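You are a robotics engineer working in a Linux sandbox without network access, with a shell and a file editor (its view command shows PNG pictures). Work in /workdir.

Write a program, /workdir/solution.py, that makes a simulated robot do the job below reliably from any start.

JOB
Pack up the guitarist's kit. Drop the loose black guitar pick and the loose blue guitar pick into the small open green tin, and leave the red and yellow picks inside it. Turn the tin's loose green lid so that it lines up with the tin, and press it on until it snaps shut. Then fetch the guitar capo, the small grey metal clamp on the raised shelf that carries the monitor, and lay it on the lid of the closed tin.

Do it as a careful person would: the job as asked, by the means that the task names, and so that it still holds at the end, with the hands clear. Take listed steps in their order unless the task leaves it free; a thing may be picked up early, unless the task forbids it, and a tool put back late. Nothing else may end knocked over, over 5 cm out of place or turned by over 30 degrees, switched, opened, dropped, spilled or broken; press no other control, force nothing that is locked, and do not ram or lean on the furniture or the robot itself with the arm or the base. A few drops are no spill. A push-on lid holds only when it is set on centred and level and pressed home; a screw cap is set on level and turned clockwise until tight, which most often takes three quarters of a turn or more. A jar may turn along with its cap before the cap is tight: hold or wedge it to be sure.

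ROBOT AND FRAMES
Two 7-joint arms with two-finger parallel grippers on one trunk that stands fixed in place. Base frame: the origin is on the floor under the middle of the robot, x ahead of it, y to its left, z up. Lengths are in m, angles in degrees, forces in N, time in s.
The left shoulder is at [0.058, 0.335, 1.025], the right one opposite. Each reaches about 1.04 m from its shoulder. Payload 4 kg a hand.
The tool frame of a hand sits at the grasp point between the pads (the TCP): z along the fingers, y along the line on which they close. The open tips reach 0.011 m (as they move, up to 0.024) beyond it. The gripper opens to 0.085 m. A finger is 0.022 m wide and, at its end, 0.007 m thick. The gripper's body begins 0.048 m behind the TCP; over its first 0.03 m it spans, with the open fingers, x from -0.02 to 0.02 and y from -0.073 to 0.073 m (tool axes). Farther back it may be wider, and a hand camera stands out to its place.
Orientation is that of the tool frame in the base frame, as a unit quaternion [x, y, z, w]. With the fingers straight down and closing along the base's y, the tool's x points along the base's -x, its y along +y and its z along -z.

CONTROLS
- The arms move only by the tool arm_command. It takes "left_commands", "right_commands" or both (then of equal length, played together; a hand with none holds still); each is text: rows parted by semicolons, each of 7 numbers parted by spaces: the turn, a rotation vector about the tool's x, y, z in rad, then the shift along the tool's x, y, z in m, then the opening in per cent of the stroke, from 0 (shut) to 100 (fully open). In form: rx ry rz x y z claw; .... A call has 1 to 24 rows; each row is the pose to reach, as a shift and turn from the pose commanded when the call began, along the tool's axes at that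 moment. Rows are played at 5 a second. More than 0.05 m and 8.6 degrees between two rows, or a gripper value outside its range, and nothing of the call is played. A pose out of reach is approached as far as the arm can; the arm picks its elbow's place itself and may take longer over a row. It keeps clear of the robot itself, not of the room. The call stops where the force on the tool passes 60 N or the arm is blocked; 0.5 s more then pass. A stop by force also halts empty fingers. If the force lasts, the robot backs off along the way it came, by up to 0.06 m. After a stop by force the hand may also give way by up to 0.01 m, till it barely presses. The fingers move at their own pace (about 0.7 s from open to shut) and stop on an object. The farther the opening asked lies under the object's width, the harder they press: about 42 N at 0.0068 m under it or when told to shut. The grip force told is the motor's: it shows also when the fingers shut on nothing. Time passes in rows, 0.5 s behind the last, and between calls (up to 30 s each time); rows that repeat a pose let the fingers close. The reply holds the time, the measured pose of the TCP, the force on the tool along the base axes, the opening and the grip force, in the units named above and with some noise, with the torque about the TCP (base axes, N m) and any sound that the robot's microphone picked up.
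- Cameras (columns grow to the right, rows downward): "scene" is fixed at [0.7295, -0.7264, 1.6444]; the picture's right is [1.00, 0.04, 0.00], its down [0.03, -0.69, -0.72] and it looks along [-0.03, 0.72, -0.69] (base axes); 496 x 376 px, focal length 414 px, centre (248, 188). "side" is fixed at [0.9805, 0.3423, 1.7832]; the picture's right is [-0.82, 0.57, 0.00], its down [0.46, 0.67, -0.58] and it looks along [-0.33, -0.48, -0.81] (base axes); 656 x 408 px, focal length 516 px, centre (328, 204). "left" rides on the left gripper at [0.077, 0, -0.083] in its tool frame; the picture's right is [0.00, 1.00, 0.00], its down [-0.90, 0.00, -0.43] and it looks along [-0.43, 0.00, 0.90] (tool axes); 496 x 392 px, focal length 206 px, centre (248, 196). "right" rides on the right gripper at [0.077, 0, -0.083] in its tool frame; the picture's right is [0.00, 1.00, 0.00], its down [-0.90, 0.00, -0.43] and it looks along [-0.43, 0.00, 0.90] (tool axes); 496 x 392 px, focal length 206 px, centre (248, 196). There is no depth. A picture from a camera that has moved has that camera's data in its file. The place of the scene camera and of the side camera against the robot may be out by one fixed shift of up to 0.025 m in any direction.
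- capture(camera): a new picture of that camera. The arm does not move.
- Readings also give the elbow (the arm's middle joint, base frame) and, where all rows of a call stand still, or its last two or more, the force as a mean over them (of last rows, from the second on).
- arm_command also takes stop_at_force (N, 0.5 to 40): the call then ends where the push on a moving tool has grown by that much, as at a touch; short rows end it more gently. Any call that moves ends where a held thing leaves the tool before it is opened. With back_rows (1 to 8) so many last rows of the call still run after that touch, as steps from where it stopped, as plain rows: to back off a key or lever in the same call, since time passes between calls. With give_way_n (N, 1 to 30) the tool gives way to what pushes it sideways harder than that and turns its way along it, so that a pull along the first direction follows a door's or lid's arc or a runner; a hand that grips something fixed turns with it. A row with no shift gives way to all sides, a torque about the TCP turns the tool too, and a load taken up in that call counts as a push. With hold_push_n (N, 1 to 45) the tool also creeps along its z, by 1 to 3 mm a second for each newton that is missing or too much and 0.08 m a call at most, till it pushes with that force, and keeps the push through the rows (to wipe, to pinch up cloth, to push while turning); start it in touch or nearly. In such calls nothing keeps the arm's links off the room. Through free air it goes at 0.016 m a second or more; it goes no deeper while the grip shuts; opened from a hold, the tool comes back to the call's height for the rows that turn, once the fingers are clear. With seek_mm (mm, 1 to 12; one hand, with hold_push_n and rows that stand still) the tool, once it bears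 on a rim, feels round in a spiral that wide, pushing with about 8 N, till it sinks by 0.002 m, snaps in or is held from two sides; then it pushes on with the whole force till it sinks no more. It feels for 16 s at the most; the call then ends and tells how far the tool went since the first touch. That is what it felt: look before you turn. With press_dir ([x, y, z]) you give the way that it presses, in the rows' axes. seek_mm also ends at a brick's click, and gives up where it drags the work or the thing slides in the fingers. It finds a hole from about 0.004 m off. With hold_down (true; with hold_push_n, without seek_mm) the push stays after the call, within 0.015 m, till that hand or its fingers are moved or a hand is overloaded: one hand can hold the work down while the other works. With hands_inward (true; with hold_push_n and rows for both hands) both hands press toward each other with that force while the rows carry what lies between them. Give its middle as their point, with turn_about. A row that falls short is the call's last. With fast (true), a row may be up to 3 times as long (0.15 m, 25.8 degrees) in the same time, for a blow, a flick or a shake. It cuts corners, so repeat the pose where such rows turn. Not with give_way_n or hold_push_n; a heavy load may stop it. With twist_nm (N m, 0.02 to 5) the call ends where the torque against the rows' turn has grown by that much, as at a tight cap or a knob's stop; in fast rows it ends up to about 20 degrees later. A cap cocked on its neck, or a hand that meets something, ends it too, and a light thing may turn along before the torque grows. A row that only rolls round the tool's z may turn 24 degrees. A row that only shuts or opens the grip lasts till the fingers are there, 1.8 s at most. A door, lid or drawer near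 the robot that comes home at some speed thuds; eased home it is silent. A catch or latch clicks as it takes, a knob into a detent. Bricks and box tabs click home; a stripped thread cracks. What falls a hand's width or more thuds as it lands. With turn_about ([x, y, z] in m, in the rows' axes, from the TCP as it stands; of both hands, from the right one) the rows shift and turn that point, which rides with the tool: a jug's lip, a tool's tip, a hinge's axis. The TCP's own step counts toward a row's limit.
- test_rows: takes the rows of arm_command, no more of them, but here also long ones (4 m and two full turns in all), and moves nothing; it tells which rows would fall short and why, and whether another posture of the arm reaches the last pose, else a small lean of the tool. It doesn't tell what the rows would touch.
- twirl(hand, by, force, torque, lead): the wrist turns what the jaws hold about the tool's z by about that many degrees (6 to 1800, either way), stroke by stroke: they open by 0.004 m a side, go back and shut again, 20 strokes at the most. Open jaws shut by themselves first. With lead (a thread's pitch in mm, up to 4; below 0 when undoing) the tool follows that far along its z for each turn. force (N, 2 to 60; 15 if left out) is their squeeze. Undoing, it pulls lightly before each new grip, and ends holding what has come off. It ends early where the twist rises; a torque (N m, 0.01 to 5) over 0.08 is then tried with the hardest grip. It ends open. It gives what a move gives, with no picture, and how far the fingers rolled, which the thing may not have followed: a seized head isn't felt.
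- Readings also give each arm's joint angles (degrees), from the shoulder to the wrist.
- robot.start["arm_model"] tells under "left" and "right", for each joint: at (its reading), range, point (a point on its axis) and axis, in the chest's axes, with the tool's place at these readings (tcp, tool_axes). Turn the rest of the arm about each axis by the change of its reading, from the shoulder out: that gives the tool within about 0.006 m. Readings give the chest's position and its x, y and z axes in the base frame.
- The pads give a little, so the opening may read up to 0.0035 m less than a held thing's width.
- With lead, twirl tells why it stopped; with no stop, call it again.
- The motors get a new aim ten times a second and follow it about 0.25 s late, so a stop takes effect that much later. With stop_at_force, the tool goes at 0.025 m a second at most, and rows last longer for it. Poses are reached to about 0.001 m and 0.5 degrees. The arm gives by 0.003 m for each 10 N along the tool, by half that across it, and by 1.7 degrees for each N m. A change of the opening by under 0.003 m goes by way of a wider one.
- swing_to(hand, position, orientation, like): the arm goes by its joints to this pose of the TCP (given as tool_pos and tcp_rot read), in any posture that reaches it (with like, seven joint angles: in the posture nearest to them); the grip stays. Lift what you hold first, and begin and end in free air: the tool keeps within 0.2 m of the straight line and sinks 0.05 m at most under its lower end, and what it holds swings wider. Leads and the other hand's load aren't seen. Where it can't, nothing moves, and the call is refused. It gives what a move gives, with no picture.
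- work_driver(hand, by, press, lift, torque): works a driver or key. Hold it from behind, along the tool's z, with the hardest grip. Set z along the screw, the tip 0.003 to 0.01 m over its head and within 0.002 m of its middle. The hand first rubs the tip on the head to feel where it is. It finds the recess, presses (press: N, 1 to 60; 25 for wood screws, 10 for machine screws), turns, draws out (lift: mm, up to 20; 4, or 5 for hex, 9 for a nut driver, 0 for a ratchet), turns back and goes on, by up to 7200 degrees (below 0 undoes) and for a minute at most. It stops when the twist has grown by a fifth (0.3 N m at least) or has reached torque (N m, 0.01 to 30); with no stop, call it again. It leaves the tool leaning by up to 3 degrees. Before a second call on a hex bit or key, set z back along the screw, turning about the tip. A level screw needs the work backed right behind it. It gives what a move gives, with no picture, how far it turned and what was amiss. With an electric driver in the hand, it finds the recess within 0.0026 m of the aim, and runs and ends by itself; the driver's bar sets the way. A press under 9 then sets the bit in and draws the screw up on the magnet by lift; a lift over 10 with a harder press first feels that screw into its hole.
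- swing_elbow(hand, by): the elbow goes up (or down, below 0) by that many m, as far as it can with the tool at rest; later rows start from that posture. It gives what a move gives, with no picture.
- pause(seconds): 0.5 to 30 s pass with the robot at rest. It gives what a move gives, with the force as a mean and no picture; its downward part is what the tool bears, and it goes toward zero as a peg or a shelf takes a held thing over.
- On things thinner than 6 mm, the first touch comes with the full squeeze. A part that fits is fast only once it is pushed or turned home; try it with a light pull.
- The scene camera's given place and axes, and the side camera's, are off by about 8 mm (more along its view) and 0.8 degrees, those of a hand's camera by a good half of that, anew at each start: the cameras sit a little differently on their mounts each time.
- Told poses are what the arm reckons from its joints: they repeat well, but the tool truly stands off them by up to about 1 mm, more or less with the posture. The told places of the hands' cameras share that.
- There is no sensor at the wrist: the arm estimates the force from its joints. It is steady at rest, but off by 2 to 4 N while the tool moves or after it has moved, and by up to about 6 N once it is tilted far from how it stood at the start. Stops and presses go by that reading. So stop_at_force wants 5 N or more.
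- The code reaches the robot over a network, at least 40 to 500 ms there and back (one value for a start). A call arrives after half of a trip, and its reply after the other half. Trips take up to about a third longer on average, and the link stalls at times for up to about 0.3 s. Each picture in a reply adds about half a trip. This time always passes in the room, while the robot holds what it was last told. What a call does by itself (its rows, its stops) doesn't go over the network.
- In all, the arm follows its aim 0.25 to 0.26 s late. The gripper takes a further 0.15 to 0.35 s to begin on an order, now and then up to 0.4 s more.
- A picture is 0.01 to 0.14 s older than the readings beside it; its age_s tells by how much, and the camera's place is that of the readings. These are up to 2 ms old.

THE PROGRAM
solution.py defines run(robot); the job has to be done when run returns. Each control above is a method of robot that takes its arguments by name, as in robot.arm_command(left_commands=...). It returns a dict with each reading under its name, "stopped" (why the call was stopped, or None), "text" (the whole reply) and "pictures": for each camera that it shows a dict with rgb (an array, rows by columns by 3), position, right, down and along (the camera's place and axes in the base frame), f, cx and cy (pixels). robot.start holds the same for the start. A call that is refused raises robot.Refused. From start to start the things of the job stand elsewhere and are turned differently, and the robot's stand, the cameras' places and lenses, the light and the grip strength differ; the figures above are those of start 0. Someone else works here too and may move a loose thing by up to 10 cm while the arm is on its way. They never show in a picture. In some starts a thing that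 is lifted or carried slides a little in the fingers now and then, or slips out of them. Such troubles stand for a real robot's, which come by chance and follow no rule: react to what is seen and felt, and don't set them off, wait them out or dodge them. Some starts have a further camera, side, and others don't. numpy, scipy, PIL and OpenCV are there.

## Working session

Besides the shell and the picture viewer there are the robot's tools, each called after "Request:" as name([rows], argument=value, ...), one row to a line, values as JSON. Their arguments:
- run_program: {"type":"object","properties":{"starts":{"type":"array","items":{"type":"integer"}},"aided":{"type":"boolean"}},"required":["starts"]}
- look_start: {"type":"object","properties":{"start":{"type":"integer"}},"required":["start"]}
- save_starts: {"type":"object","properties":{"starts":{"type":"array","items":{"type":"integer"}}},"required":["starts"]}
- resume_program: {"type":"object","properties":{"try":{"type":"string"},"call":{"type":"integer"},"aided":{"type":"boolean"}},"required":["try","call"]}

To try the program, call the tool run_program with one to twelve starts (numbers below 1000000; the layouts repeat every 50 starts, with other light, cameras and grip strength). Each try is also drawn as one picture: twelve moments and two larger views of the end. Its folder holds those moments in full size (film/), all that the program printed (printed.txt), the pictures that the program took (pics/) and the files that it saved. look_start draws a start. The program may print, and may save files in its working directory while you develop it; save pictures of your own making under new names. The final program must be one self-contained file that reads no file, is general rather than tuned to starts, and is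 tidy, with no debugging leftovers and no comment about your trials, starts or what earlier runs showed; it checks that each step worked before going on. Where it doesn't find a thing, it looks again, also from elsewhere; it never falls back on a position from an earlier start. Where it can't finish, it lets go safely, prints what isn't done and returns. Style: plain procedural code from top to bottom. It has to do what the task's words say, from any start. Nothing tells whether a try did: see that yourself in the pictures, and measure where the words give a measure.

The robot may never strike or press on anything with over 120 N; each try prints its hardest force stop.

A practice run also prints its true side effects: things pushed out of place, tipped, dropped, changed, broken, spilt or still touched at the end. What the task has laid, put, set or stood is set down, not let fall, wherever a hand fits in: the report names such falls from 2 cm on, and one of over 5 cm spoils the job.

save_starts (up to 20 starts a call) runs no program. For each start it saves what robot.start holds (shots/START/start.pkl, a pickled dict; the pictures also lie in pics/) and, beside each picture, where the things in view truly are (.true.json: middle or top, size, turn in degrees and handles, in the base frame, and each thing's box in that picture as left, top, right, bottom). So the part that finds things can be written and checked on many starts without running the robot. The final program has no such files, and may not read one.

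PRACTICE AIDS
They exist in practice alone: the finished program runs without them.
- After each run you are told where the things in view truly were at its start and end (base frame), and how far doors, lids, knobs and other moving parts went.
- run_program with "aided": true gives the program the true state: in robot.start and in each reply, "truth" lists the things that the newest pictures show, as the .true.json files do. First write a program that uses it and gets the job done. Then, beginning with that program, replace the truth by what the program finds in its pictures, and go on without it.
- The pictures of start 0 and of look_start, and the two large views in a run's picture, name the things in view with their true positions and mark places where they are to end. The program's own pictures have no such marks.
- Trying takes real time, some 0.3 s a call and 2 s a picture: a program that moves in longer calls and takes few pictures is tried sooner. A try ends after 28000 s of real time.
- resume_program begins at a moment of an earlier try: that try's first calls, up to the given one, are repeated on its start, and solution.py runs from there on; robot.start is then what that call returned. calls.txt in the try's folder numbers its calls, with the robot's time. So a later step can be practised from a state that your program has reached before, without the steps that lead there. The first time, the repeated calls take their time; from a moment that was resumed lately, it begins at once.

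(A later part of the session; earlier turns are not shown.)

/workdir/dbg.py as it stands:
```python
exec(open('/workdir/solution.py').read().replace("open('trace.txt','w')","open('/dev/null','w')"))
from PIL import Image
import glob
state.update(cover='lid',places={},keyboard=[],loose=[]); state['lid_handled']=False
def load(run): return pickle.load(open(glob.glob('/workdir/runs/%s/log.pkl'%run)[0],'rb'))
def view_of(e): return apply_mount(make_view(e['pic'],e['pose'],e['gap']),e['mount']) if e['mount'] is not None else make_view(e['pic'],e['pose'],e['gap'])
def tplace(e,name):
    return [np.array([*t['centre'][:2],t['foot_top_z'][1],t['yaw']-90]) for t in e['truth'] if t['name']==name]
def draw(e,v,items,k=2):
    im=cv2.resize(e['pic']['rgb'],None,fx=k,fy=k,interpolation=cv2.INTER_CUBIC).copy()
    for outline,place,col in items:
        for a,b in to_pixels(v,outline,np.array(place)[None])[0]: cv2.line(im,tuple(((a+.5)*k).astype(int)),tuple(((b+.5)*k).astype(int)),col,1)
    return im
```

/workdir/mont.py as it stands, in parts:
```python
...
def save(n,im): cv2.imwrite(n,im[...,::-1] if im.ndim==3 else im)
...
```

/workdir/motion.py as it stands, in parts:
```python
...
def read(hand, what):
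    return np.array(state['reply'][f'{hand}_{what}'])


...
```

Request:
run_program(starts=[69,70,72,73,74,75,76,78,79,80,81,104], aided=true)

```text
start 69: the program ran to its end; ended at 255 s after 133 calls; force stops 0; side effects: kb seven was pressed out of turn; kb letter u was pressed out of turn; picture: runs/024_start69/film.png
truly, at the start (base frame, m): guitar pick middle [0.543, -0.126, 0.821], turned 87.0 degrees; pick tin middle [0.574, 0.046, 0.83], turned 4.0 degrees; guitar pick middle [0.685, 0.013, 0.821], turned -73.0 degrees; guitar capo middle [0.988, -0.358, 0.987], turned -93.0 degrees; tin lid middle [0.63, 0.15, 0.824], turned -90.0 degrees; guitar pick middle [0.575, 0.065, 0.825], turned 94.0 degrees; guitar pick middle [0.577, 0.029, 0.825], turned 94.0 degrees; fn key middle [0.71, -0.203, 0.827], slid to -0.0 (shut 0.0, open 0.002); alt key middle [0.71, -0.226, 0.827], slid to -0.0 (shut 0.0, open 0.002); ctrl key middle [0.71, -0.178, 0.827], slid to -0.0 (shut 0.0, open 0.002)
truly, at the end (base frame, m): guitar pick middle [0.583, 0.043, 0.825], turned 33.0 degrees; pick tin middle [0.583, 0.041, 0.83], turned 3.0 degrees; guitar pick middle [0.583, 0.041, 0.826], turned -27.0 degrees; guitar capo middle [0.587, 0.044, 0.852], turned -64.0 degrees; tin lid middle [0.583, 0.041, 0.838], turned -177.0 degrees; gel wrist rest middle [0.596, -0.659, 0.828]; keypad zero key middle [0.71, -0.521, 0.827], slid to -0.0 (shut 0.0, open 0.002); menu key middle [0.71, -0.382, 0.827], slid to -0.0 (shut 0.0, open 0.002); second alt key middle [0.71, -0.359, 0.827], slid to -0.0 (shut 0.0, open 0.002); second shift key middle [0.728, -0.414, 0.827], slid to -0.0 (shut 0.0, open 0.002); keypad enter key middle [0.719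, -0.567, 0.827], slid to -0.0 (shut 0.0, open 0.002); slash key middle [0.728, -0.38, 0.827], slid to -0.0 (shut 0.0, open 0.002); dot key middle [0.728, -0.361, 0.827], slid to -0.0 (shut 0.0, open 0.002); instant print middle [0.825, 0.422, 0.981], turned -86.0 degrees; comma key middle [0.728, -0.343, 0.827], slid to -0.0 (shut 0.0, open 0.002); enter key middle [0.747, -0.419, 0.827], slid to -0.0 (shut 0.0, open 0.002)
truly, parts that move: fn key slides from 0 (shut) to 2 (open) mm: -0 at the start, -0 to -0 on the way, -0 at the end; alt key slides from 0 (shut) to 2 (open) mm: -0 at the start, -0 to -0 on the way, -0 at the end; ctrl key slides from 0 (shut) to 2 (open) mm: -0 at the start, -0 to -0 on the way, -0 at the end; second ctrl key slides from 0 (shut) to 2 (open) mm: -0 at the start, -0 to -0 on the way, -0 at the end; second fn key slides from 0 (shut) to 2 (open) mm: -0 at the start, -0 to -0 on the way, -0 at the end; menu key slides from 0 (shut) to 2 (open) mm: -0 at the start, -0 to -0 on the way, -0 at the end; keypad zero key slides from 0 (shut) to 2 (open) mm: -0 at the start, -0 to -0 on the way, -0 at the end; second alt key slides from 0 (shut) to 2 (open) mm: -0 at the start, -0 to -0 on the way, -0 at the end
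Done.

start 70: the program ran to its end; ended at 234 s after 126 calls; force stops 0; side effects: none; picture: runs/024_start70/film.png
truly, at the start (base frame, m): guitar pick middle [0.693, -0.114, 0.821], turned -68.0 degrees; pick tin middle [0.749, 0.109, 0.83], turned 19.0 degrees; guitar pick middle [0.701, 0.288, 0.821], turned 111.0 degrees; guitar capo middle [0.988, -0.358, 0.987], turned -93.0 degrees; tin lid middle [0.63, 0.15, 0.824], turned -90.0 degrees; pop filter middle [0.378, -0.915, 1.02], turned to -0.0 degrees (shut 0.0, open -60.0); gel wrist rest middle [0.596, -0.659, 0.828]
truly, at the end (base frame, m): guitar pick middle [0.759, 0.11, 0.826], turned 33.0 degrees; pick tin middle [0.757, 0.109, 0.83], turned 19.0 degrees; guitar pick middle [0.756, 0.108, 0.827], turned 161.0 degrees; guitar capo middle [0.759, 0.112, 0.852], turned -70.0 degrees; tin lid middle [0.757, 0.109, 0.838], turned -161.0 degrees; gel wrist rest middle [0.596, -0.659, 0.828]; back arrow key middle [0.71, -0.453, 0.827], slid to -0.0 (shut 0.0, open 0.002); down arrow key middle [0.71, -0.471, 0.827], slid to -0.0 (shut 0.0, open 0.002); forward arrow key middle [0.71, -0.489, 0.827], slid to -0.0 (shut 0.0, open 0.002); second ctrl key middle [0.71, -0.425, 0.827], slid to -0.0 (shut 0.0, open 0.002); second fn key middle [0.71, -0.403, 0.827], slid to -0.0 (shut 0.0, open 0.002); keypad zero key middle [0.71, -0.521, 0.827], slid to -0.0 (shut 0.0, open 0.002); menu key middle [0.71, -0.382, 0.827], slid to -0.0 (shut 0.0, open 0.002); keypad dot key middle [0.71, -0.549, 0.827], slid to -0.0 (shut 0.0, open 0.002); second alt key middle [0.71, -0.359, 0.827], slid to -0.0 (shut 0.0, open 0.002); up arrow key middle [0.728, -0.471, 0.827], slid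 to -0.0 (shut 0.0, open 0.002)
truly, parts that move: pop filter turns from 0 (shut) to -60 (open) degrees: -0 at the start, -0 to -0 on the way, -0 at the end; down arrow key slides from 0 (shut) to 2 (open) mm: -0 at the start, -0 to -0 on the way, -0 at the end; back arrow key slides from 0 (shut) to 2 (open) mm: -0 at the start, -0 to -0 on the way, -0 at the end; forward arrow key slides from 0 (shut) to 2 (open) mm: -0 at the start, -0 to -0 on the way, -0 at the end; second ctrl key slides from 0 (shut) to 2 (open) mm: -0 at the start, -0 to -0 on the way, -0 at the end; keypad zero key slides from 0 (shut) to 2 (open) mm: -0 at the start, -0 to -0 on the way, -0 at the end; second fn key slides from 0 (shut) to 2 (open) mm: -0 at the start, -0 to -0 on the way, -0 at the end; menu key slides from 0 (shut) to 2 (open) mm: -0 at the start, -0 to -0 on the way, -0 at the end
Done.

start 72: the program ran to its end; ended at 198 s after 96 calls; force stops 0; side effects: none; picture: runs/024_start72/film.png
truly, at the start (base frame, m): guitar pick middle [0.532, 0.124, 0.821], turned 70.0 degrees; pick tin middle [0.671, -0.014, 0.83], turned -31.0 degrees; guitar pick middle [0.592, 0.11, 0.821], turned -160.0 degrees; guitar capo middle [0.988, -0.308, 0.987], turned -93.0 degrees; tin lid middle [0.63, 0.2, 0.824], turned -90.0 degrees
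truly, at the end (base frame, m): guitar pick middle [0.683, -0.015, 0.825], turned 26.0 degrees; pick tin middle [0.682, -0.017, 0.83], turned -34.0 degrees; guitar pick middle [0.683, -0.015, 0.826], turned -153.0 degrees; guitar capo middle [0.686, -0.014, 0.852], turned -73.0 degrees; tin lid middle [0.682, -0.017, 0.838], turned -34.0 degrees; gel wrist rest middle [0.596, -0.61, 0.828]; pop filter middle [0.378, -0.865, 1.02], turned to -0.0 degrees (shut 0.0, open -60.0); keypad zero key middle [0.71, -0.472, 0.827], slid to -0.0 (shut 0.0, open 0.002); second ctrl key middle [0.71, -0.376, 0.827], slid to -0.0 (shut 0.0, open 0.002); keypad enter key middle [0.719, -0.517, 0.827], slid to -0.0 (shut 0.0, open 0.002); menu key middle [0.71, -0.332, 0.827], slid to -0.0 (shut 0.0, open 0.002); second shift key middle [0.728, -0.364, 0.827], slid to -0.0 (shut 0.0, open 0.002); second alt key middle [0.71, -0.309, 0.827], slid to -0.0 (shut 0.0, open 0.002); instant print middle [0.825, 0.472, 0.981], turned -86.0 degrees
truly, parts that move: keypad zero key slides from 0 (shut) to 2 (open) mm: -0 at the start, -0 to -0 on the way, -0 at the end; second ctrl key slides from 0 (shut) to 2 (open) mm: -0 at the start, -0 to -0 on the way, -0 at the end; pop filter turns from 0 (shut) to -60 (open) degrees: -0 at the start, -0 to -0 on the way, -0 at the end; second fn key slides from 0 (shut) to 2 (open) mm: -0 at the start, -0 to -0 on the way, -0 at the end; keypad enter key slides from 0 (shut) to 2 (open) mm: -0 at the start, -0 to -0 on the way, -0 at the end; menu key slides from 0 (shut) to 2 (open) mm: -0 at the start, -0 to -0 on the way, -0 at the end; second shift key slides from 0 (shut) to 2 (open) mm: -0 at the start, -0 to -0 on the way, -0 at the end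; second alt key slides from 0 (shut) to 2 (open) mm: -0 at the start, -0 to -0 on the way, -0 at the end
Done.

start 73: the program ran to its end; ended at 360 s after 191 calls; force stops 0; side effects: none; picture: runs/024_start73/film.png
truly, at the start (base frame, m): guitar pick middle [0.679, -0.071, 0.821], turned -94.0 degrees; pick tin middle [0.782, 0.187, 0.83], turned 34.0 degrees; guitar pick middle [0.761, -0.056, 0.821], turned -88.0 degrees; guitar capo middle [0.988, -0.308, 0.987], turned -93.0 degrees; tin lid middle [0.63, 0.2, 0.824], turned -90.0 degrees; alt key middle [0.71, -0.176, 0.827], slid to -0.0 (shut 0.0, open 0.002); fn key middle [0.71, -0.153, 0.827], slid to -0.0 (shut 0.0, open 0.002); space key middle [0.71, -0.243, 0.827], slid to -0.0 (shut 0.0, open 0.002); ctrl key middle [0.71, -0.128, 0.827], slid to -0.0 (shut 0.0, open 0.002)
truly, at the end (base frame, m): guitar pick middle [0.789, 0.186, 0.826], turned -143.0 degrees; pick tin middle [0.789, 0.187, 0.83], turned 35.0 degrees; guitar pick middle [0.788, 0.187, 0.827], turned -143.0 degrees; guitar capo middle [0.79, 0.191, 0.852], turned -54.0 degrees; tin lid middle [0.789, 0.187, 0.838], turned -145.0 degrees; gel wrist rest middle [0.596, -0.609, 0.828]; pop filter middle [0.378, -0.865, 1.02], turned to -0.0 degrees (shut 0.0, open -60.0); keypad zero key middle [0.71, -0.471, 0.827], slid to -0.0 (shut 0.0, open 0.002); forward arrow key middle [0.71, -0.439, 0.827], slid to -0.0 (shut 0.0, open 0.002); keypad dot key middle [0.71, -0.499, 0.827], slid to -0.0 (shut 0.0, open 0.002); down arrow key middle [0.71, -0.421, 0.827], slid to -0.0 (shut 0.0, open 0.002); back arrow key middle [0.71, -0.403, 0.827], slid to -0.0 (shut 0.0, open 0.002); second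 ctrl key middle [0.71, -0.375, 0.827], slid to -0.0 (shut 0.0, open 0.002); keypad enter key middle [0.719, -0.517, 0.827], slid to -0.0 (shut 0.0, open 0.002); second fn key middle [0.71, -0.353, 0.827], slid to -0.0 (shut 0.0, open 0.002); keypad one key middle [0.728, -0.462, 0.827], slid to -0.0 (shut 0.0, open 0.002)
truly, parts that move: alt key slides from 0 (shut) to 2 (open) mm: -0 at the start, -0 to -0 on the way, -0 at the end; fn key slides from 0 (shut) to 2 (open) mm: -0 at the start, -0 to -0 on the way, -0 at the end; space key slides from 0 (shut) to 2 (open) mm: -0 at the start, -0 to -0 on the way, -0 at the end; ctrl key slides from 0 (shut) to 2 (open) mm: -0 at the start, -0 to -0 on the way, -0 at the end; forward arrow key slides from 0 (shut) to 2 (open) mm: -0 at the start, -0 to -0 on the way, -0 at the end; keypad zero key slides from 0 (shut) to 2 (open) mm: -0 at the start, -0 to -0 on the way, -0 at the end; down arrow key slides from 0 (shut) to 2 (open) mm: -0 at the start, -0 to -0 on the way, -0 at the end; back arrow key slides from 0 (shut) to 2 (open) mm: -0 at the start, -0 to -0 on the way, -0 at the end
Done.

start 74: the program ran to its end; ended at 300 s after 143 calls; force stops 0; side effects: none; picture: runs/024_start74/film.png
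truly, at the start (base frame, m): guitar pick middle [0.836, -0.016, 0.821], turned -77.0 degrees; pick tin middle [0.697, -0.025, 0.83], turned 172.0 degrees; guitar pick middle [0.788, 0.178, 0.821], turned -103.0 degrees; guitar capo middle [0.988, -0.358, 0.987], turned -93.0 degrees; tin lid middle [0.63, 0.15, 0.824], turned -90.0 degrees
truly, at the end (base frame, m): guitar pick middle [0.698, -0.029, 0.825], turned -98.0 degrees; pick tin middle [0.703, -0.03, 0.83], turned 173.0 degrees; guitar pick middle [0.698, -0.025, 0.827], turned -142.0 degrees; guitar capo middle [0.707, -0.026, 0.852], turned -74.0 degrees; tin lid middle [0.703, -0.03, 0.838], turned -7.0 degrees; gel wrist rest middle [0.596, -0.66, 0.828]; second ctrl key middle [0.71, -0.426, 0.827], slid to -0.0 (shut 0.0, open 0.002); second fn key middle [0.71, -0.403, 0.827], slid to -0.0 (shut 0.0, open 0.002); keypad zero key middle [0.71, -0.522, 0.827], slid to -0.0 (shut 0.0, open 0.002); menu key middle [0.71, -0.382, 0.827], slid to -0.0 (shut 0.0, open 0.002); second alt key middle [0.71, -0.359, 0.827], slid to -0.0 (shut 0.0, open 0.002); second shift key middle [0.728, -0.414, 0.827], slid to -0.0 (shut 0.0, open 0.002); keypad enter key middle [0.719, -0.567, 0.827], slid to -0.0 (shut 0.0, open 0.002); slash key middle [0.728, -0.38, 0.827], slid to -0.0 (shut 0.0, open 0.002); dot key middle [0.728, -0.361, 0.827], slid to -0.0 (shut 0.0, open 0.002); instant print middle [0.825, 0.422, 0.981], turned -86.0 degrees
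truly, parts that move: back arrow key slides from 0 (shut) to 2 (open) mm: -0 at the start, -0 to -0 on the way, -0 at the end; down arrow key slides from 0 (shut) to 2 (open) mm: -0 at the start, -0 to -0 on the way, -0 at the end; second ctrl key slides from 0 (shut) to 2 (open) mm: -0 at the start, -0 to -0 on the way, -0 at the end; forward arrow key slides from 0 (shut) to 2 (open) mm: -0 at the start, -0 to -0 on the way, -0 at the end; second fn key slides from 0 (shut) to 2 (open) mm: -0 at the start, -0 to -0 on the way, -0 at the end; menu key slides from 0 (shut) to 2 (open) mm: -0 at the start, -0 to -0 on the way, -0 at the end; keypad zero key slides from 0 (shut) to 2 (open) mm: -0 at the start, -0 to -0 on the way, -0 at the end; second alt key slides from 0 (shut) to 2 (open) mm: -0 at the start, -0 to -0 on the way, -0 at the end
Done.

start 75: the program ran to its end; ended at 223 s after 109 calls; force stops 0; side effects: none; picture: runs/024_start75/film.png
truly, at the start (base frame, m): guitar pick middle [0.78, -0.031, 0.821], turned -59.0 degrees; pick tin middle [0.554, 0.026, 0.83], turned 108.0 degrees; guitar pick middle [0.692, 0.017, 0.821], turned -102.0 degrees; guitar capo middle [0.988, -0.308, 0.987], turned -93.0 degrees; tin lid middle [0.63, 0.2, 0.824], turned -90.0 degrees; guitar pick middle [0.535, 0.022, 0.825], turned -162.0 degrees; guitar pick middle [0.57, 0.033, 0.825], turned -162.0 degrees
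truly, at the end (base frame, m): guitar pick middle [0.556, 0.024, 0.826], turned -39.0 degrees; pick tin middle [0.559, 0.025, 0.83], turned 108.0 degrees; guitar pick middle [0.558, 0.026, 0.827], turned -145.0 degrees; guitar capo middle [0.561, 0.03, 0.852], turned -44.0 degrees; tin lid middle [0.559, 0.025, 0.838], turned -72.0 degrees; gel wrist rest middle [0.596, -0.61, 0.828]; pop filter middle [0.378, -0.865, 1.02], turned to -0.0 degrees (shut 0.0, open -60.0); keypad zero key middle [0.71, -0.472, 0.827], slid to -0.0 (shut 0.0, open 0.002); forward arrow key middle [0.71, -0.44, 0.827], slid to -0.0 (shut 0.0, open 0.002); down arrow key middle [0.71, -0.421, 0.827], slid to -0.0 (shut 0.0, open 0.002); back arrow key middle [0.71, -0.403, 0.827], slid to -0.0 (shut 0.0, open 0.002); second ctrl key middle [0.71, -0.376, 0.827], slid to -0.0 (shut 0.0, open 0.002); keypad enter key middle [0.719, -0.517, 0.827], slid to -0.0 (shut 0.0, open 0.002); second fn key middle [0.71, -0.353, 0.827], slid to -0.0 (shut 0.0, open 0.002); keypad one key middle [0.728, -0.462, 0.827], slid to -0.0 (shut 0.0, open 0.002); up arrow key middle [0.728, -0.421, 0.827], slid to -0.0 (shut 0.0, open 0.002)
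truly, parts that move: forward arrow key slides from 0 (shut) to 2 (open) mm: -0 at the start, -0 to -0 on the way, -0 at the end; keypad zero key slides from 0 (shut) to 2 (open) mm: -0 at the start, -0 to -0 on the way, -0 at the end; down arrow key slides from 0 (shut) to 2 (open) mm: -0 at the start, -0 to -0 on the way, -0 at the end; back arrow key slides from 0 (shut) to 2 (open) mm: -0 at the start, -0 to -0 on the way, -0 at the end; keypad dot key slides from 0 (shut) to 2 (open) mm: -0 at the start, -0 to -0 on the way, -0 at the end; second ctrl key slides from 0 (shut) to 2 (open) mm: -0 at the start, -0 to -0 on the way, -0 at the end; pop filter turns from 0 (shut) to -60 (open) degrees: -0 at the start, -0 to -0 on the way, -0 at the end; second fn key slides from 0 (shut) to 2 (open) mm: -0 at the start, -0 to -0 on the way, -0 at the end
Done.

start 76: the program ran to its end; ended at 212 s after 110 calls; force stops 0; side effects: none; picture: runs/024_start76/film.png
truly, at the start (base frame, m): guitar pick middle [0.509, -0.077, 0.821], turned -157.0 degrees; pick tin middle [0.695, 0.016, 0.83], turned -72.0 degrees; guitar pick middle [0.874, 0.021, 0.821], turned 147.0 degrees; guitar capo middle [0.988, -0.358, 0.987], turned -93.0 degrees; tin lid middle [0.63, 0.15, 0.824], turned -90.0 degrees; fn key middle [0.71, -0.203, 0.827], slid to -0.0 (shut 0.0, open 0.002); ctrl key middle [0.71, -0.178, 0.827], slid to -0.0 (shut 0.0, open 0.002); alt key middle [0.71, -0.226, 0.827], slid to -0.0 (shut 0.0, open 0.002)
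truly, at the end (base frame, m): guitar pick middle [0.7, 0.011, 0.825], turned -152.0 degrees; pick tin middle [0.701, 0.011, 0.83], turned -73.0 degrees; guitar pick middle [0.7, 0.012, 0.827], turned 152.0 degrees; guitar capo middle [0.702, 0.017, 0.852], turned -49.0 degrees; tin lid middle [0.701, 0.011, 0.838], turned -73.0 degrees; gel wrist rest middle [0.596, -0.659, 0.828]; back arrow key middle [0.71, -0.453, 0.827], slid to -0.0 (shut 0.0, open 0.002); down arrow key middle [0.71, -0.471, 0.827], slid to -0.0 (shut 0.0, open 0.002); forward arrow key middle [0.71, -0.489, 0.827], slid to -0.0 (shut 0.0, open 0.002); second ctrl key middle [0.71, -0.425, 0.827], slid to -0.0 (shut 0.0, open 0.002); second fn key middle [0.71, -0.403, 0.827], slid to -0.0 (shut 0.0, open 0.002); keypad zero key middle [0.71, -0.521, 0.827], slid to -0.0 (shut 0.0, open 0.002); menu key middle [0.71, -0.382, 0.827], slid to -0.0 (shut 0.0, open 0.002); keypad dot key middle [0.71, -0.549, 0.827], slid to -0.0 (shut 0.0, open 0.002); second alt key middle [0.71, -0.359, 0.827], slid to -0.0 (shut 0.0, open 0.002); up arrow key middle [0.728, -0.471, 0.827], slid to -0.0 (shut 0.0, open 0.002)
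truly, parts that move: fn key slides from 0 (shut) to 2 (open) mm: -0 at the start, -0 to -0 on the way, -0 at the end; ctrl key slides from 0 (shut) to 2 (open) mm: -0 at the start, -0 to -0 on the way, -0 at the end; alt key slides from 0 (shut) to 2 (open) mm: -0 at the start, -0 to -0 on the way, -0 at the end; back arrow key slides from 0 (shut) to 2 (open) mm: -0 at the start, -0 to -0 on the way, -0 at the end; down arrow key slides from 0 (shut) to 2 (open) mm: -0 at the start, -0 to -0 on the way, -0 at the end; second ctrl key slides from 0 (shut) to 2 (open) mm: -0 at the start, -0 to -0 on the way, -0 at the end; forward arrow key slides from 0 (shut) to 2 (open) mm: -0 at the start, -0 to -0 on the way, -0 at the end; second fn key slides from 0 (shut) to 2 (open) mm: -0 at the start, -0 to -0 on the way, -0 at the end
Done.

start 78: the program ran to its end; ended at 250 s after 112 calls; force stops 0; side effects: none; picture: runs/024_start78/film.png
truly, at the start (base frame, m): guitar pick middle [0.539, 0.006, 0.821], turned -2.0 degrees; pick tin middle [0.687, -0.022, 0.83], turned -73.0 degrees; guitar pick middle [0.575, -0.093, 0.821], turned -16.0 degrees; guitar capo middle [0.988, -0.308, 0.987], turned -93.0 degrees; tin lid middle [0.63, 0.2, 0.824], turned -90.0 degrees; alt key middle [0.71, -0.177, 0.827], slid to -0.0 (shut 0.0, open 0.002); fn key middle [0.71, -0.154, 0.827], slid to -0.0 (shut 0.0, open 0.002); ctrl key middle [0.71, -0.128, 0.827], slid to -0.0 (shut 0.0, open 0.002); space key middle [0.71, -0.243, 0.827], slid to -0.0 (shut 0.0, open 0.002); guitar pick middle [0.671, -0.029, 0.825], turned 17.0 degrees; letter x key middle [0.728, -0.183, 0.827], slid to -0.0 (shut 0.0, open 0.002); letter z key middle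 [0.728, -0.165, 0.827], slid to -0.0 (shut 0.0, open 0.002); letter c key middle [0.728, -0.202, 0.827], slid to -0.0 (shut 0.0, open 0.002)
truly, at the end (base frame, m): guitar pick middle [0.692, -0.024, 0.826], turned 28.0 degrees; pick tin middle [0.693, -0.024, 0.83], turned -72.0 degrees; guitar pick middle [0.692, -0.024, 0.827], turned 27.0 degrees; guitar capo middle [0.694, -0.019, 0.853], turned -49.0 degrees; tin lid middle [0.693, -0.024, 0.839], turned -73.0 degrees; gel wrist rest middle [0.596, -0.61, 0.828]; keypad zero key middle [0.71, -0.472, 0.827], slid to -0.0 (shut 0.0, open 0.002); pop filter middle [0.378, -0.865, 1.02], turned to -0.0 degrees (shut 0.0, open -60.0); forward arrow key middle [0.71, -0.44, 0.827], slid to -0.0 (shut 0.0, open 0.002); down arrow key middle [0.71, -0.421, 0.827], slid to -0.0 (shut 0.0, open 0.002); back arrow key middle [0.71, -0.403, 0.827], slid to -0.0 (shut 0.0, open 0.002); second ctrl key middle [0.71, -0.376, 0.827], slid to -0.0 (shut 0.0, open 0.002); second fn key middle [0.71, -0.353, 0.827], slid to -0.0 (shut 0.0, open 0.002); keypad one key middle [0.728, -0.462, 0.827], slid to -0.0 (shut 0.0, open 0.002); keypad two key middle [0.728, -0.481, 0.827], slid to -0.0 (shut 0.0, open 0.002); up arrow key middle [0.728, -0.421, 0.827], slid to -0.0 (shut 0.0, open 0.002)
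truly, parts that move: alt key slides from 0 (shut) to 2 (open) mm: -0 at the start, -0 to -0 on the way, -0 at the end; fn key slides from 0 (shut) to 2 (open) mm: -0 at the start, -0 to -0 on the way, -0 at the end; ctrl key slides from 0 (shut) to 2 (open) mm: -0 at the start, -0 to -0 on the way, -0 at the end; space key slides from 0 (shut) to 2 (open) mm: -0 at the start, -0 to -0 on the way, -0 at the end; letter x key slides from 0 (shut) to 2 (open) mm: -0 at the start, -0 to -0 on the way, -0 at the end; letter z key slides from 0 (shut) to 2 (open) mm: -0 at the start, -0 to -0 on the way, -0 at the end; letter c key slides from 0 (shut) to 2 (open) mm: -0 at the start, -0 to -0 on the way, -0 at the end; forward arrow key slides from 0 (shut) to 2 (open) mm: -0 at the start, -0 to -0 on the way, -0 at the end
Done.

start 79: the program ran to its end; ended at 186 s after 105 calls; force stops 0; side effects: none; picture: runs/024_start79/film.png
truly, at the start (base frame, m): guitar pick middle [0.516, 0.038, 0.821], turned -156.0 degrees; pick tin middle [0.602, 0.082, 0.83], turned 87.0 degrees; guitar pick middle [0.831, 0.098, 0.821], turned 140.0 degrees; guitar capo middle [0.988, -0.308, 0.987], turned -93.0 degrees; tin lid middle [0.63, 0.2, 0.824], turned -90.0 degrees; guitar pick middle [0.583, 0.085, 0.825], turned 177.0 degrees; guitar pick middle [0.619, 0.083, 0.825], turned 177.0 degrees
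truly, at the end (base frame, m): guitar pick middle [0.605, 0.081, 0.825], turned -143.0 degrees; pick tin middle [0.606, 0.08, 0.83], turned 86.0 degrees; guitar pick middle [0.606, 0.081, 0.827], turned 153.0 degrees; guitar capo middle [0.606, 0.084, 0.852], turned -39.0 degrees; tin lid middle [0.606, 0.08, 0.838], turned -94.0 degrees; gel wrist rest middle [0.596, -0.61, 0.828]; pop filter middle [0.378, -0.865, 1.02], turned to -0.0 degrees (shut 0.0, open -60.0); keypad zero key middle [0.71, -0.472, 0.827], slid to -0.0 (shut 0.0, open 0.002); forward arrow key middle [0.71, -0.44, 0.827], slid to -0.0 (shut 0.0, open 0.002); down arrow key middle [0.71, -0.421, 0.827], slid to -0.0 (shut 0.0, open 0.002); keypad dot key middle [0.71, -0.499, 0.827], slid to -0.0 (shut 0.0, open 0.002); back arrow key middle [0.71, -0.403, 0.827], slid to -0.0 (shut 0.0, open 0.002); second ctrl key middle [0.71, -0.376, 0.827], slid to -0.0 (shut 0.0, open 0.002); keypad enter key middle [0.719, -0.517, 0.827], slid to -0.0 (shut 0.0, open 0.002); second fn key middle [0.71, -0.353, 0.827], slid to -0.0 (shut 0.0, open 0.002); keypad one key middle [0.728, -0.462, 0.827], slid to -0.0 (shut 0.0, open 0.002)
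truly, parts that move: forward arrow key slides from 0 (shut) to 2 (open) mm: -0 at the start, -0 to -0 on the way, -0 at the end; keypad zero key slides from 0 (shut) to 2 (open) mm: -0 at the start, -0 to -0 on the way, -0 at the end; down arrow key slides from 0 (shut) to 2 (open) mm: -0 at the start, -0 to -0 on the way, -0 at the end; back arrow key slides from 0 (shut) to 2 (open) mm: -0 at the start, -0 to -0 on the way, -0 at the end; keypad dot key slides from 0 (shut) to 2 (open) mm: -0 at the start, -0 to -0 on the way, -0 at the end; second ctrl key slides from 0 (shut) to 2 (open) mm: -0 at the start, -0 to -0 on the way, -0 at the end; pop filter turns from 0 (shut) to -60 (open) degrees: -0 at the start, -0 to -0 on the way, -0 at the end; second fn key slides from 0 (shut) to 2 (open) mm: -0 at the start, -0 to -0 on the way, -0 at the end
Done.

start 80: the program ran to its end; ended at 442 s after 206 calls; force stops 0; side effects: none; picture: runs/024_start80/film.png
truly, at the start (base frame, m): guitar pick middle [0.744, -0.029, 0.821], turned 117.0 degrees; pick tin middle [0.608, 0.032, 0.83], turned 16.0 degrees; guitar pick middle [0.747, 0.155, 0.821], turned 62.0 degrees; guitar capo middle [0.988, -0.308, 0.987], turned -93.0 degrees; tin lid middle [0.63, 0.2, 0.824], turned -90.0 degrees
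truly, at the end (base frame, m): guitar pick middle [0.623, 0.029, 0.825], turned 152.0 degrees; pick tin middle [0.624, 0.028, 0.83], turned 15.0 degrees; guitar pick middle [0.623, 0.027, 0.827], turned 34.0 degrees; guitar capo middle [0.628, 0.031, 0.853], turned -69.0 degrees; tin lid middle [0.624, 0.028, 0.839], turned -165.0 degrees; gel wrist rest middle [0.596, -0.61, 0.828]; pop filter middle [0.378, -0.865, 1.02], turned to -0.0 degrees (shut 0.0, open -60.0); menu key middle [0.71, -0.332, 0.827], slid to -0.0 (shut 0.0, open 0.002); second shift key middle [0.728, -0.364, 0.827], slid to -0.0 (shut 0.0, open 0.002); instant print middle [0.825, 0.472, 0.981], turned -86.0 degrees; second alt key middle [0.71, -0.309, 0.827], slid to -0.0 (shut 0.0, open 0.002); slash key middle [0.728, -0.33, 0.827], slid to -0.0 (shut 0.0, open 0.002)
truly, parts that move: keypad zero key slides from 0 (shut) to 2 (open) mm: -0 at the start, -0 to -0 on the way, -0 at the end; back arrow key slides from 0 (shut) to 2 (open) mm: -0 at the start, -0 to -0 on the way, -0 at the end; keypad dot key slides from 0 (shut) to 2 (open) mm: -0 at the start, -0 to -0 on the way, -0 at the end; second ctrl key slides from 0 (shut) to 2 (open) mm: -0 at the start, -0 to -0 on the way, -0 at the end; pop filter turns from 0 (shut) to -60 (open) degrees: -0 at the start, -0 to -0 on the way, -0 at the end; keypad enter key slides from 0 (shut) to 2 (open) mm: -0 at the start, -0 to -0 on the way, -0 at the end; keypad two key slides from 0 (shut) to 2 (open) mm: -0 at the start, -0 to -0 on the way, -0 at the end; menu key slides from 0 (shut) to 2 (open) mm: -0 at the start, -0 to -0 on the way, -0 at the end
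Done.

start 81: the program ran to its end; ended at 200 s after 106 calls; force stops 0; side effects: none; picture: runs/024_start81/film.png
truly, at the start (base frame, m): guitar pick middle [0.722, -0.02, 0.821], turned -71.0 degrees; pick tin middle [0.539, -0.011, 0.83], turned -179.0 degrees; guitar pick middle [0.728, 0.134, 0.821], turned 114.0 degrees; guitar capo middle [0.988, -0.258, 0.987], turned -93.0 degrees; tin lid middle [0.63, 0.25, 0.824], turned -90.0 degrees; guitar pick middle [0.537, -0.03, 0.825], turned -89.0 degrees; guitar pick middle [0.537, 0.006, 0.825], turned -89.0 degrees; space key middle [0.71, -0.193, 0.827], slid to -0.0 (shut 0.0, open 0.002); second alt key middle [0.71, -0.259, 0.827], slid to -0.0 (shut 0.0, open 0.002); alt key middle [0.71, -0.127, 0.827], slid to -0.0 (shut 0.0, open 0.002); menu key middle [0.71, -0.282, 0.827], slid to -0.0 (shut 0.0, open 0.002); fn key middle [0.71, -0.104, 0.827], slid to -0.0 (shut 0.0, open 0.002)
truly, at the end (base frame, m): guitar pick middle [0.547, -0.013, 0.825], turned -35.0 degrees; pick tin middle [0.548, -0.012, 0.83], turned -179.0 degrees; guitar pick middle [0.549, -0.014, 0.826], turned 145.0 degrees; guitar capo middle [0.55, -0.011, 0.853], turned -70.0 degrees; tin lid middle [0.548, -0.013, 0.839], turned -179.0 degrees; gel wrist rest middle [0.596, -0.56, 0.828]; pop filter middle [0.378, -0.815, 1.02], turned to -0.0 degrees (shut 0.0, open -60.0); keypad zero key middle [0.71, -0.422, 0.827], slid to -0.0 (shut 0.0, open 0.002); keypad enter key middle [0.719, -0.467, 0.827], slid to -0.0 (shut 0.0, open 0.002); down arrow key middle [0.71, -0.371, 0.827], slid to -0.0 (shut 0.0, open 0.002); back arrow key middle [0.71, -0.353, 0.827], slid to -0.0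 (shut 0.0, open 0.002); second ctrl key middle [0.71, -0.326, 0.827], slid to -0.0 (shut 0.0, open 0.002); up arrow key middle [0.728, -0.371, 0.827], slid to -0.0 (shut 0.0, open 0.002); second fn key middle [0.71, -0.303, 0.827], slid to -0.0 (shut 0.0, open 0.002); instant print middle [0.825, 0.522, 0.981], turned -86.0 degrees; menu key middle [0.71, -0.282, 0.827], slid to -0.0 (shut 0.0, open 0.002)
truly, parts that move: space key slides from 0 (shut) to 2 (open) mm: -0 at the start, -0 to -0 on the way, -0 at the end; second alt key slides from 0 (shut) to 2 (open) mm: -0 at the start, -0 to -0 on the way, -0 at the end; alt key slides from 0 (shut) to 2 (open) mm: -0 at the start, -0 to -0 on the way, -0 at the end; menu key slides from 0 (shut) to 2 (open) mm: -0 at the start, -0 to -0 on the way, -0 at the end; fn key slides from 0 (shut) to 2 (open) mm: -0 at the start, -0 to -0 on the way, -0 at the end; pop filter turns from 0 (shut) to -60 (open) degrees: -0 at the start, -0 to -0 on the way, -0 at the end; keypad dot key slides from 0 (shut) to 2 (open) mm: -0 at the start, -0 to -0 on the way, -0 at the end; keypad zero key slides from 0 (shut) to 2 (open) mm: -0 at the start, -0 to -0 on the way, -0 at the end
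Done.

start 104: the program ran to its end; ended at 214 s after 111 calls; force stops 0; side effects: none; picture: runs/024_start104/film.png
truly, at the start (base frame, m): guitar pick middle [0.593, -0.007, 0.821], turned 127.0 degrees; pick tin middle [0.766, 0.043, 0.83], turned 180.0 degrees; guitar pick middle [0.581, 0.055, 0.821], turned -40.0 degrees; guitar capo middle [0.988, -0.258, 0.987], turned -93.0 degrees; tin lid middle [0.63, 0.25, 0.824], turned -90.0 degrees
truly, at the end (base frame, m): guitar pick middle [0.757, 0.045, 0.826], turned 151.0 degrees; pick tin middle [0.76, 0.045, 0.83], turned 174.0 degrees; guitar pick middle [0.76, 0.047, 0.827], turned -31.0 degrees; guitar capo middle [0.761, 0.047, 0.852], turned -74.0 degrees; tin lid middle [0.76, 0.045, 0.838], turned -6.0 degrees; gel wrist rest middle [0.596, -0.56, 0.828]; pop filter middle [0.378, -0.815, 1.02], turned to -0.0 degrees (shut 0.0, open -60.0); keypad zero key middle [0.71, -0.422, 0.827], slid to -0.0 (shut 0.0, open 0.002); keypad enter key middle [0.719, -0.467, 0.827], slid to -0.0 (shut 0.0, open 0.002); back arrow key middle [0.71, -0.353, 0.827], slid to -0.0 (shut 0.0, open 0.002); second ctrl key middle [0.71, -0.326, 0.827], slid to -0.0 (shut 0.0, open 0.002); up arrow key middle [0.728, -0.371, 0.827], slid to -0.0 (shut 0.0, open 0.002); second fn key middle [0.71, -0.303, 0.827], slid to -0.0 (shut 0.0, open 0.002); instant print middle [0.825, 0.522, 0.981], turned -86.0 degrees; menu key middle [0.71, -0.282, 0.827], slid to -0.0 (shut 0.0, open 0.002)
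truly, parts that move: pop filter turns from 0 (shut) to -60 (open) degrees: -0 at the start, -0 to -0 on the way, -0 at the end; keypad zero key slides from 0 (shut) to 2 (open) mm: -0 at the start, -0 to -0 on the way, -0 at the end; keypad enter key slides from 0 (shut) to 2 (open) mm: -0 at the start, -0 to -0 on the way, -0 at the end; back arrow key slides from 0 (shut) to 2 (open) mm: -0 at the start, -0 to -0 on the way, -0 at the end; keypad three key slides from 0 (shut) to 2 (open) mm: -0 at the start, -0 to -0 on the way, -0 at the end; second ctrl key slides from 0 (shut) to 2 (open) mm: -0 at the start, -0 to -0 on the way, -0 at the end; up arrow key slides from 0 (shut) to 2 (open) mm: -0 at the start, -0 to -0 on the way, -0 at the end; second fn key slides from 0 (shut) to 2 (open) mm: -0 at the start, -0 to -0 on the way, -0 at the end
Done.
```

```bash
cd /workdir && ./sm.py '024*' | cut -c1-260; N=$(grep -n "SEARCH capo None" runs/024_start69/trace.txt | head -1 | cut -d: -f1); sed -n "$N,\$p" runs/024_start69/trace.txt | cut -c1-210
```

```text
024_start69 t=254 looks 28 pbla+ c+ pblu+ c+ L snap+ Sh C laid- S:capo C C C C C C C laid+ | Done.
024_start70 t=234 looks 25 pbla- pbla- pbla+ c+ pblu- pblu+ c+ L snap+ Sh C C laid+ | Done.
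024_start72 t=198 looks 21 pbla+ c+ pblu+ c+ L snap+ Sh C laid+ | Done.
024_start73 t=360 looks 30 pbla+ c+ pblu- pblu- pblu- pblu- pblu- pblu- pblu- pblu- pblu- pblu- pblu+ c+ L snap+ Sh C laid+ | Done.
024_start74 t=300 looks 27 pbla- pbla- pbla- pbla+ c+ pblu+ c+ L S:lid L snap+ Sh C laid+ | Done.
024_start75 t=223 looks 22 pbla- pbla+ c+ pblu+ c+ L snap+ Sh C laid+ | Done.
024_start76 t=212 looks 22 pbla+ c+ pblu+ c- pblu+ c+ L snap+ Sh C laid+ | Done.
024_start78 t=250 looks 23 pbla+ c+ pblu- S:blue pblu+ c+ L snap+ Sh C laid+ | Done.
024_start79 t=186 looks 22 pbla- pbla+ c+ pblu+ c+ L snap+ Sh C laid+ | Done.
024_start80 t=442 looks 37 pbla+ c- pbla+ c+ pblu- pblu+ c+ L snap- S:lid L S:lid L S:tin L snap- S:lid L S:lid L snap+ Sh C laid+ | Done.
024_start81 t=200 looks 22 pbla- pbla+ c+ pblu- pblu+ c+ L snap+ Sh C laid+ | Done.
024_start104 t=214 looks 22 pbla- pbla+ c+ pblu+ c- L0 N L snap+ Sh C laid+ | Done.
SEARCH capo None
  l t=156 [0.5808 0.0437 0.9   ] -87 12 err [-0.8  0.  -0.6] F [0.2, -0.8, -0.9] g 0.0853 0.1   
  l t=159 [0.4  0.46 1.1 ] 0 15 err [-0.3  0.4  2.1] F [1.4, -0.7, 0.2] g 0.0853 0.0   
  r t=163 [ 0.84 -0.3   1.06] 0 55 err [-0.1  1.2 -0.3] F [-0.6, -0.5, 1.7] g 0.085 0.1   
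LOOK 16 right search_capo
CAPO [ 0.9917 -0.3613  0.991  -2.25  ] ('right', 0, 55)
  r t=166 [ 0.9506 -0.3597  1.0251] -2 55 err [ 0.3  0.3 -0.6] F [0.0, -1.8, 0.4] g 0.085 0.1   
LOOK 17 right take_capo
   saw capo [  0.9879  -0.3605   0.991  357.625 ] off [-0.1 -2.5] z -9.0 turn 0.6 tilt 2
  r t=168 [ 0.9615 -0.3597  1.0171] -2 55 err [-0.2  1.2 -0.2] F [0.3, -0.8, 1.1] g 0.085 0.0   {'stop_at_force': 8}
  r t=170 [ 0.9615 -0.3597  0.9951] -2 55 err [-0.   1.5 -1.3] F [0.0, 0.0, 2.5] g 0.085 0.0   {'stop_at_force': 5}
  r t=172 [ 0.9615 -0.3597  0.9951] -2 55 err [-0.5  0.7  0. ] F [0.2, 1.3, 3.0] g 0.0742 35.8   
  r t=174 [ 0.9615 -0.3597  1.0071] -2 55 err [-0.   0.2 -0.2] F [0.1, -0.4, 0.4] g 0.0742 36.0   
  r t=177 [ 0.835  -0.3597  1.0071] -0 55 err [0.6 0.7 0.3] F [0.6, -0.1, 1.9] g 0.0547 0.0 stopped in row 7 (right hand): the held thing left the tool; the commanded pose is now the measured one ['heard: thud,
LAID False
  r t=178 [ 0.8356 -0.359   1.0074] -0 55 err [-0.1  0.3  0.6] F [0.0, -0.4, 1.4] g 0.0709 0.1   
SEARCH capo [ 0.8355 -0.3587  1.008 ]
  r t=181 [ 0.7   -0.22   0.955] 15 35 err [-0.4 -0.2  0.1] F [-0.1, -0.4, 1.1] g 0.085 0.0   
LOOK 18 right lookouts
   saw capo [ 0.7936 -0.2272  0.836  17.75  ] off [-24.4  81.8] z -24.0 turn 78.8 tilt 14
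CAPO [ 0.7936 -0.2272  0.836  17.75  ] ('right', 0, 20)
  r t=184 [ 0.7654 -0.2362  0.89  ] 18 20 err [-0.1  0.4  0.7] F [1.0, 0.1, 0.7] g 0.085 0.0   
  r t=185 [ 0.7654 -0.2362  0.8706] 18 20 err [-0.7  0.6  0.5] F [0.3, -1.0, -0.2] g 0.085 0.1   
LOOK 19 right take_capo
   saw capo [ 0.7356 -0.2719  0.836  -1.75  ] off [-82.4  37.1] z -24.0 turn 59.2 tilt 14
CAPO [ 0.7356 -0.2719  0.836  -1.75  ] ('right', 0, 20)
  r t=188 [ 0.7654 -0.2362  0.89  ] 18 20 err [-0.6  0.4  1.2] F [0.1, -0.7, 1.4] g 0.085 0.1   
  r t=190 [ 0.706 -0.271  0.89 ] -2 20 err [ 0.3  1.5 -0.2] F [0.4, -0.1, 0.4] g 0.085 0.2   
  r t=192 [ 0.706  -0.271   0.8706] -2 20 err [-0.  -0.3 -0.5] F [-0.2, 0.1, 1.6] g 0.085 0.2   
LOOK 20 right take_capo
   saw capo [ 0.7494 -0.2077  0.836  -0.0625] off [-68.6 101.3] z -24.0 turn 60.9 tilt 14
CAPO [ 0.7494 -0.2077  0.836  -0.0625] ('right', 0, 20)
  r t=195 [ 0.706 -0.271  0.89 ] -2 20 err [-0.  -0.   0.2] F [-0.7, -1.2, 1.4] g 0.085 0.1   
  r t=196 [ 0.7199 -0.2077  0.89  ] -0 20 err [ 0.4 -0.2 -0.8] F [-0.4, 0.3, 1.6] g 0.085 0.1   
  r t=197 [ 0.7199 -0.2077  0.8706] -0 20 err [-0.1  0.1 -0.1] F [-0.4, 0.8, 0.4] g 0.085 0.0   
LOOK 21 right take_capo
   saw capo [ 0.7856 -0.2729  0.836   1.    ] off [-32.4  36.1] z -24.0 turn 62.0 tilt 14
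CAPO [ 0.7856 -0.2729  0.836   1.    ] ('right', 0, 20)
  r t=200 [ 0.7199 -0.2077  0.89  ] -0 20 err [-0.2 -0.1 -0.5] F [0.5, 0.5, 1.4] g 0.085 0.0   
  r t=201 [ 0.756  -0.2734  0.89  ] 1 20 err [-0.1 -0.4  0.1] F [-1.7, -0.2, 1.1] g 0.085 0.0   
  r t=202 [ 0.756  -0.2734  0.8706] 1 20 err [ 0.6  0.5 -0.2] F [1.0, 1.5, 0.9] g 0.085 0.1   
LOOK 22 right take_capo
   saw capo [  0.8172  -0.3121   0.836  301.0625] off [-0.8 -3.1] z -24.0 turn 2.1 tilt 14
CAPO [  0.8172  -0.3121   0.836  301.0625] ('right', 0, 30)
  r t=205 [ 0.756  -0.2734  0.89  ] 1 20 err [0.  0.4 0.3] F [0.1, 0.6, 1.4] g 0.085 0.1   
  r t=207 [ 0.8003 -0.2839  0.89  ] -59 30 err [ 0.  -0.4  0.4] F [-0.5, 0.2, -0.2] g 0.085 0.1   
  r t=209 [ 0.8003 -0.2839  0.8712] -59 30 err [0.4 0.1 0. ] F [-1.9, -0.8, 0.2] g 0.085 0.1   
LOOK 23 right take_capo
   saw capo [  0.8154  -0.3108   0.836  298.8125] off [-2.6 -1.8] z -24.0 turn -0.2 tilt 14
  r t=211 [ 0.8064 -0.2953  0.8632] -61 30 err [-0.1  0.2  0. ] F [-0.3, 0.3, 0.5] g 0.085 0.0   {'stop_at_force': 8}
  r t=214 [ 0.8064 -0.2953  0.8412] -61 30 err [ 0.3 -0.   0.7] F [0.0, 1.1, 2.1] g 0.085 0.2  ['heard: click'] {'stop_at_force': 5}
  r t=216 [ 0.8064 -0.2953  0.8412] -61 30 err [0.5 1.  3.9] F [0.9, 1.5, 6.4] g 0.0745 35.6  ['heard: click, click, click, click'] 
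  r t=217 [ 0.8064 -0.2953  0.8532] -61 30 err [ 0.5 -0.5  3. ] F [-0.5, -1.2, 6.4] g 0.059 8.0  ['heard: click, click, click'] 
  r t=219 [ 0.8064 -0.2953  0.8532] -61 30 err [-0.2  0.2  0. ] F [-0.1, -0.4, 0.6] g 0.0853 0.1  ['heard: click, click, click, click'] 
  r t=220 [ 0.8064 -0.2953  0.8782] -61 30 err [0.3 0.1 0. ] F [0.4, -1.2, 1.4] g 0.0853 0.0   
CAPO [  0.8154  -0.3108   0.836  298.8125] ('right', 0, 30)
  r t=222 [ 0.7996 -0.282   0.8712] -61 30 err [0.1 0.  0.1] F [0.0, -0.4, -0.4] g 0.0853 0.1   
LOOK 24 right take_capo
   saw capo [  0.8279  -0.3049   0.836  298.375 ] off [-4.1 -2.9] z -20.0 turn -1.6 tilt 11
CAPO [  0.8279  -0.3049   0.836  298.375 ] ('right', 0, 40)
  r t=225 [ 0.8107 -0.2731  0.8712] -62 40 err [0.6 0.3 0.6] F [-0.6, 1.1, 0.0] g 0.0853 0.2   
LOOK 25 right take_capo
   saw capo [  0.8291  -0.3045   0.836  300.25  ] off [-2.9 -2.5] z -20.0 turn 0.2 tilt 11
  r t=228 [ 0.8178 -0.2864  0.8632] -60 40 err [-0.5  0.  -0.3] F [-0.6, 1.2, 1.3] g 0.0853 0.1   {'stop_at_force': 8}
  r t=230 [ 0.8178 -0.2864  0.8412] -60 40 err [0.6 0.  1. ] F [-0.2, 0.1, 3.5] g 0.0853 0.7  ['heard: click'] {'stop_at_force': 5}
  r t=232 [ 0.8178 -0.2864  0.8412] -60 40 err [-0.2  0.3  3.7] F [-2.0, 2.4, 6.9] g 0.0749 36.1  ['heard: click, click, click'] 
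  r t=234 [ 0.8178 -0.2864  0.8532] -60 40 err [ 0.4 -0.1 -0.2] F [-0.9, 0.3, 0.5] g 0.0749 36.0   
  r t=235 [ 0.8178 -0.2864  0.8792] -60 40 err [0.3 0.3 0.2] F [-0.6, -0.1, 0.2] g 0.0749 36.0   
  r t=238 [ 0.59   -0.2     0.8792] -23 40 err [-0.1 -0.2 -0.2] F [-0.9, -0.3, 0.1] g 0.0749 36.1   
  r t=241 [ 0.4724 -0.0096  0.8792] 25 40 err [-0.5 -0.3 -0.9] F [0.5, 0.5, 1.8] g 0.0749 36.3   
LOOK 26 right bring_capo
   saw closed tin [  0.5869   0.0416   0.842  -86.875 ] off [3.9 0.6] z 0.0 turn 0.1 tilt 0
  r t=244 [0.5677 0.0326 0.8792] 25 40 err [ 0.6 -0.1 -0.3] F [-0.3, -0.3, -0.8] g 0.0749 35.6   
  r t=246 [0.5677 0.0326 0.8572] 25 40 err [0.2 0.2 7.8] F [0.1, -1.5, 1.4] g 0.0749 35.6 TOUCH  {'stop_at_force': 5}
LAID True
  r t=248 [0.5679 0.0328 0.865 ] 25 40 err [0. 0. 0.] F [0.2, -1.4, 1.7] g 0.0853 0.2   
  r t=249 [0.5679 0.0328 0.89  ] 25 40 err [ 0.  -0.3 -0.1] F [0.1, -0.1, 1.2] g 0.0853 0.0   
LOOK 27 right lay_capo
   saw capo [ 0.5898  0.0423  0.858  25.125 ] off [ 2.8 -1.7] z -6.0 turn -0.9 tilt 2
  r t=251 [0.5679 0.0328 0.9   ] 25 40 err [ 0.  -0.3  0.5] F [1.0, 0.2, 0.0] g 0.0853 0.2   
  r t=254 [ 0.4  -0.46  1.1 ] 0 15 err [-2.7  1.1  3. ] F [0.6, -0.4, 1.6] g 0.0853 0.2   
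```

```bash
cd /workdir && grep "thud" runs/024_start69/trace.txt | cut -c150-400; cat > t19.py <<'E'
exec(open('/workdir/dbg.py').read())
import sys
L=load(sys.argv[1])
ims=[L[int(i)]['pic']['rgb'] for i in sys.argv[2:]]
while len(ims)%3: ims.append(ims[0]*0)
im=np.vstack([np.hstack(ims[i:i+3]) for i in range(0,len(ims),3)])
im=(255*(im/255.)**0.7).astype(np.uint8)
Image.fromarray(im).save('v/a.png')
E
python3 t19.py 024_start69 16 17 18 22 23 25
```

```text
ol; the commanded pose is now the measured one ['heard: thud, click, click, click'] 
```

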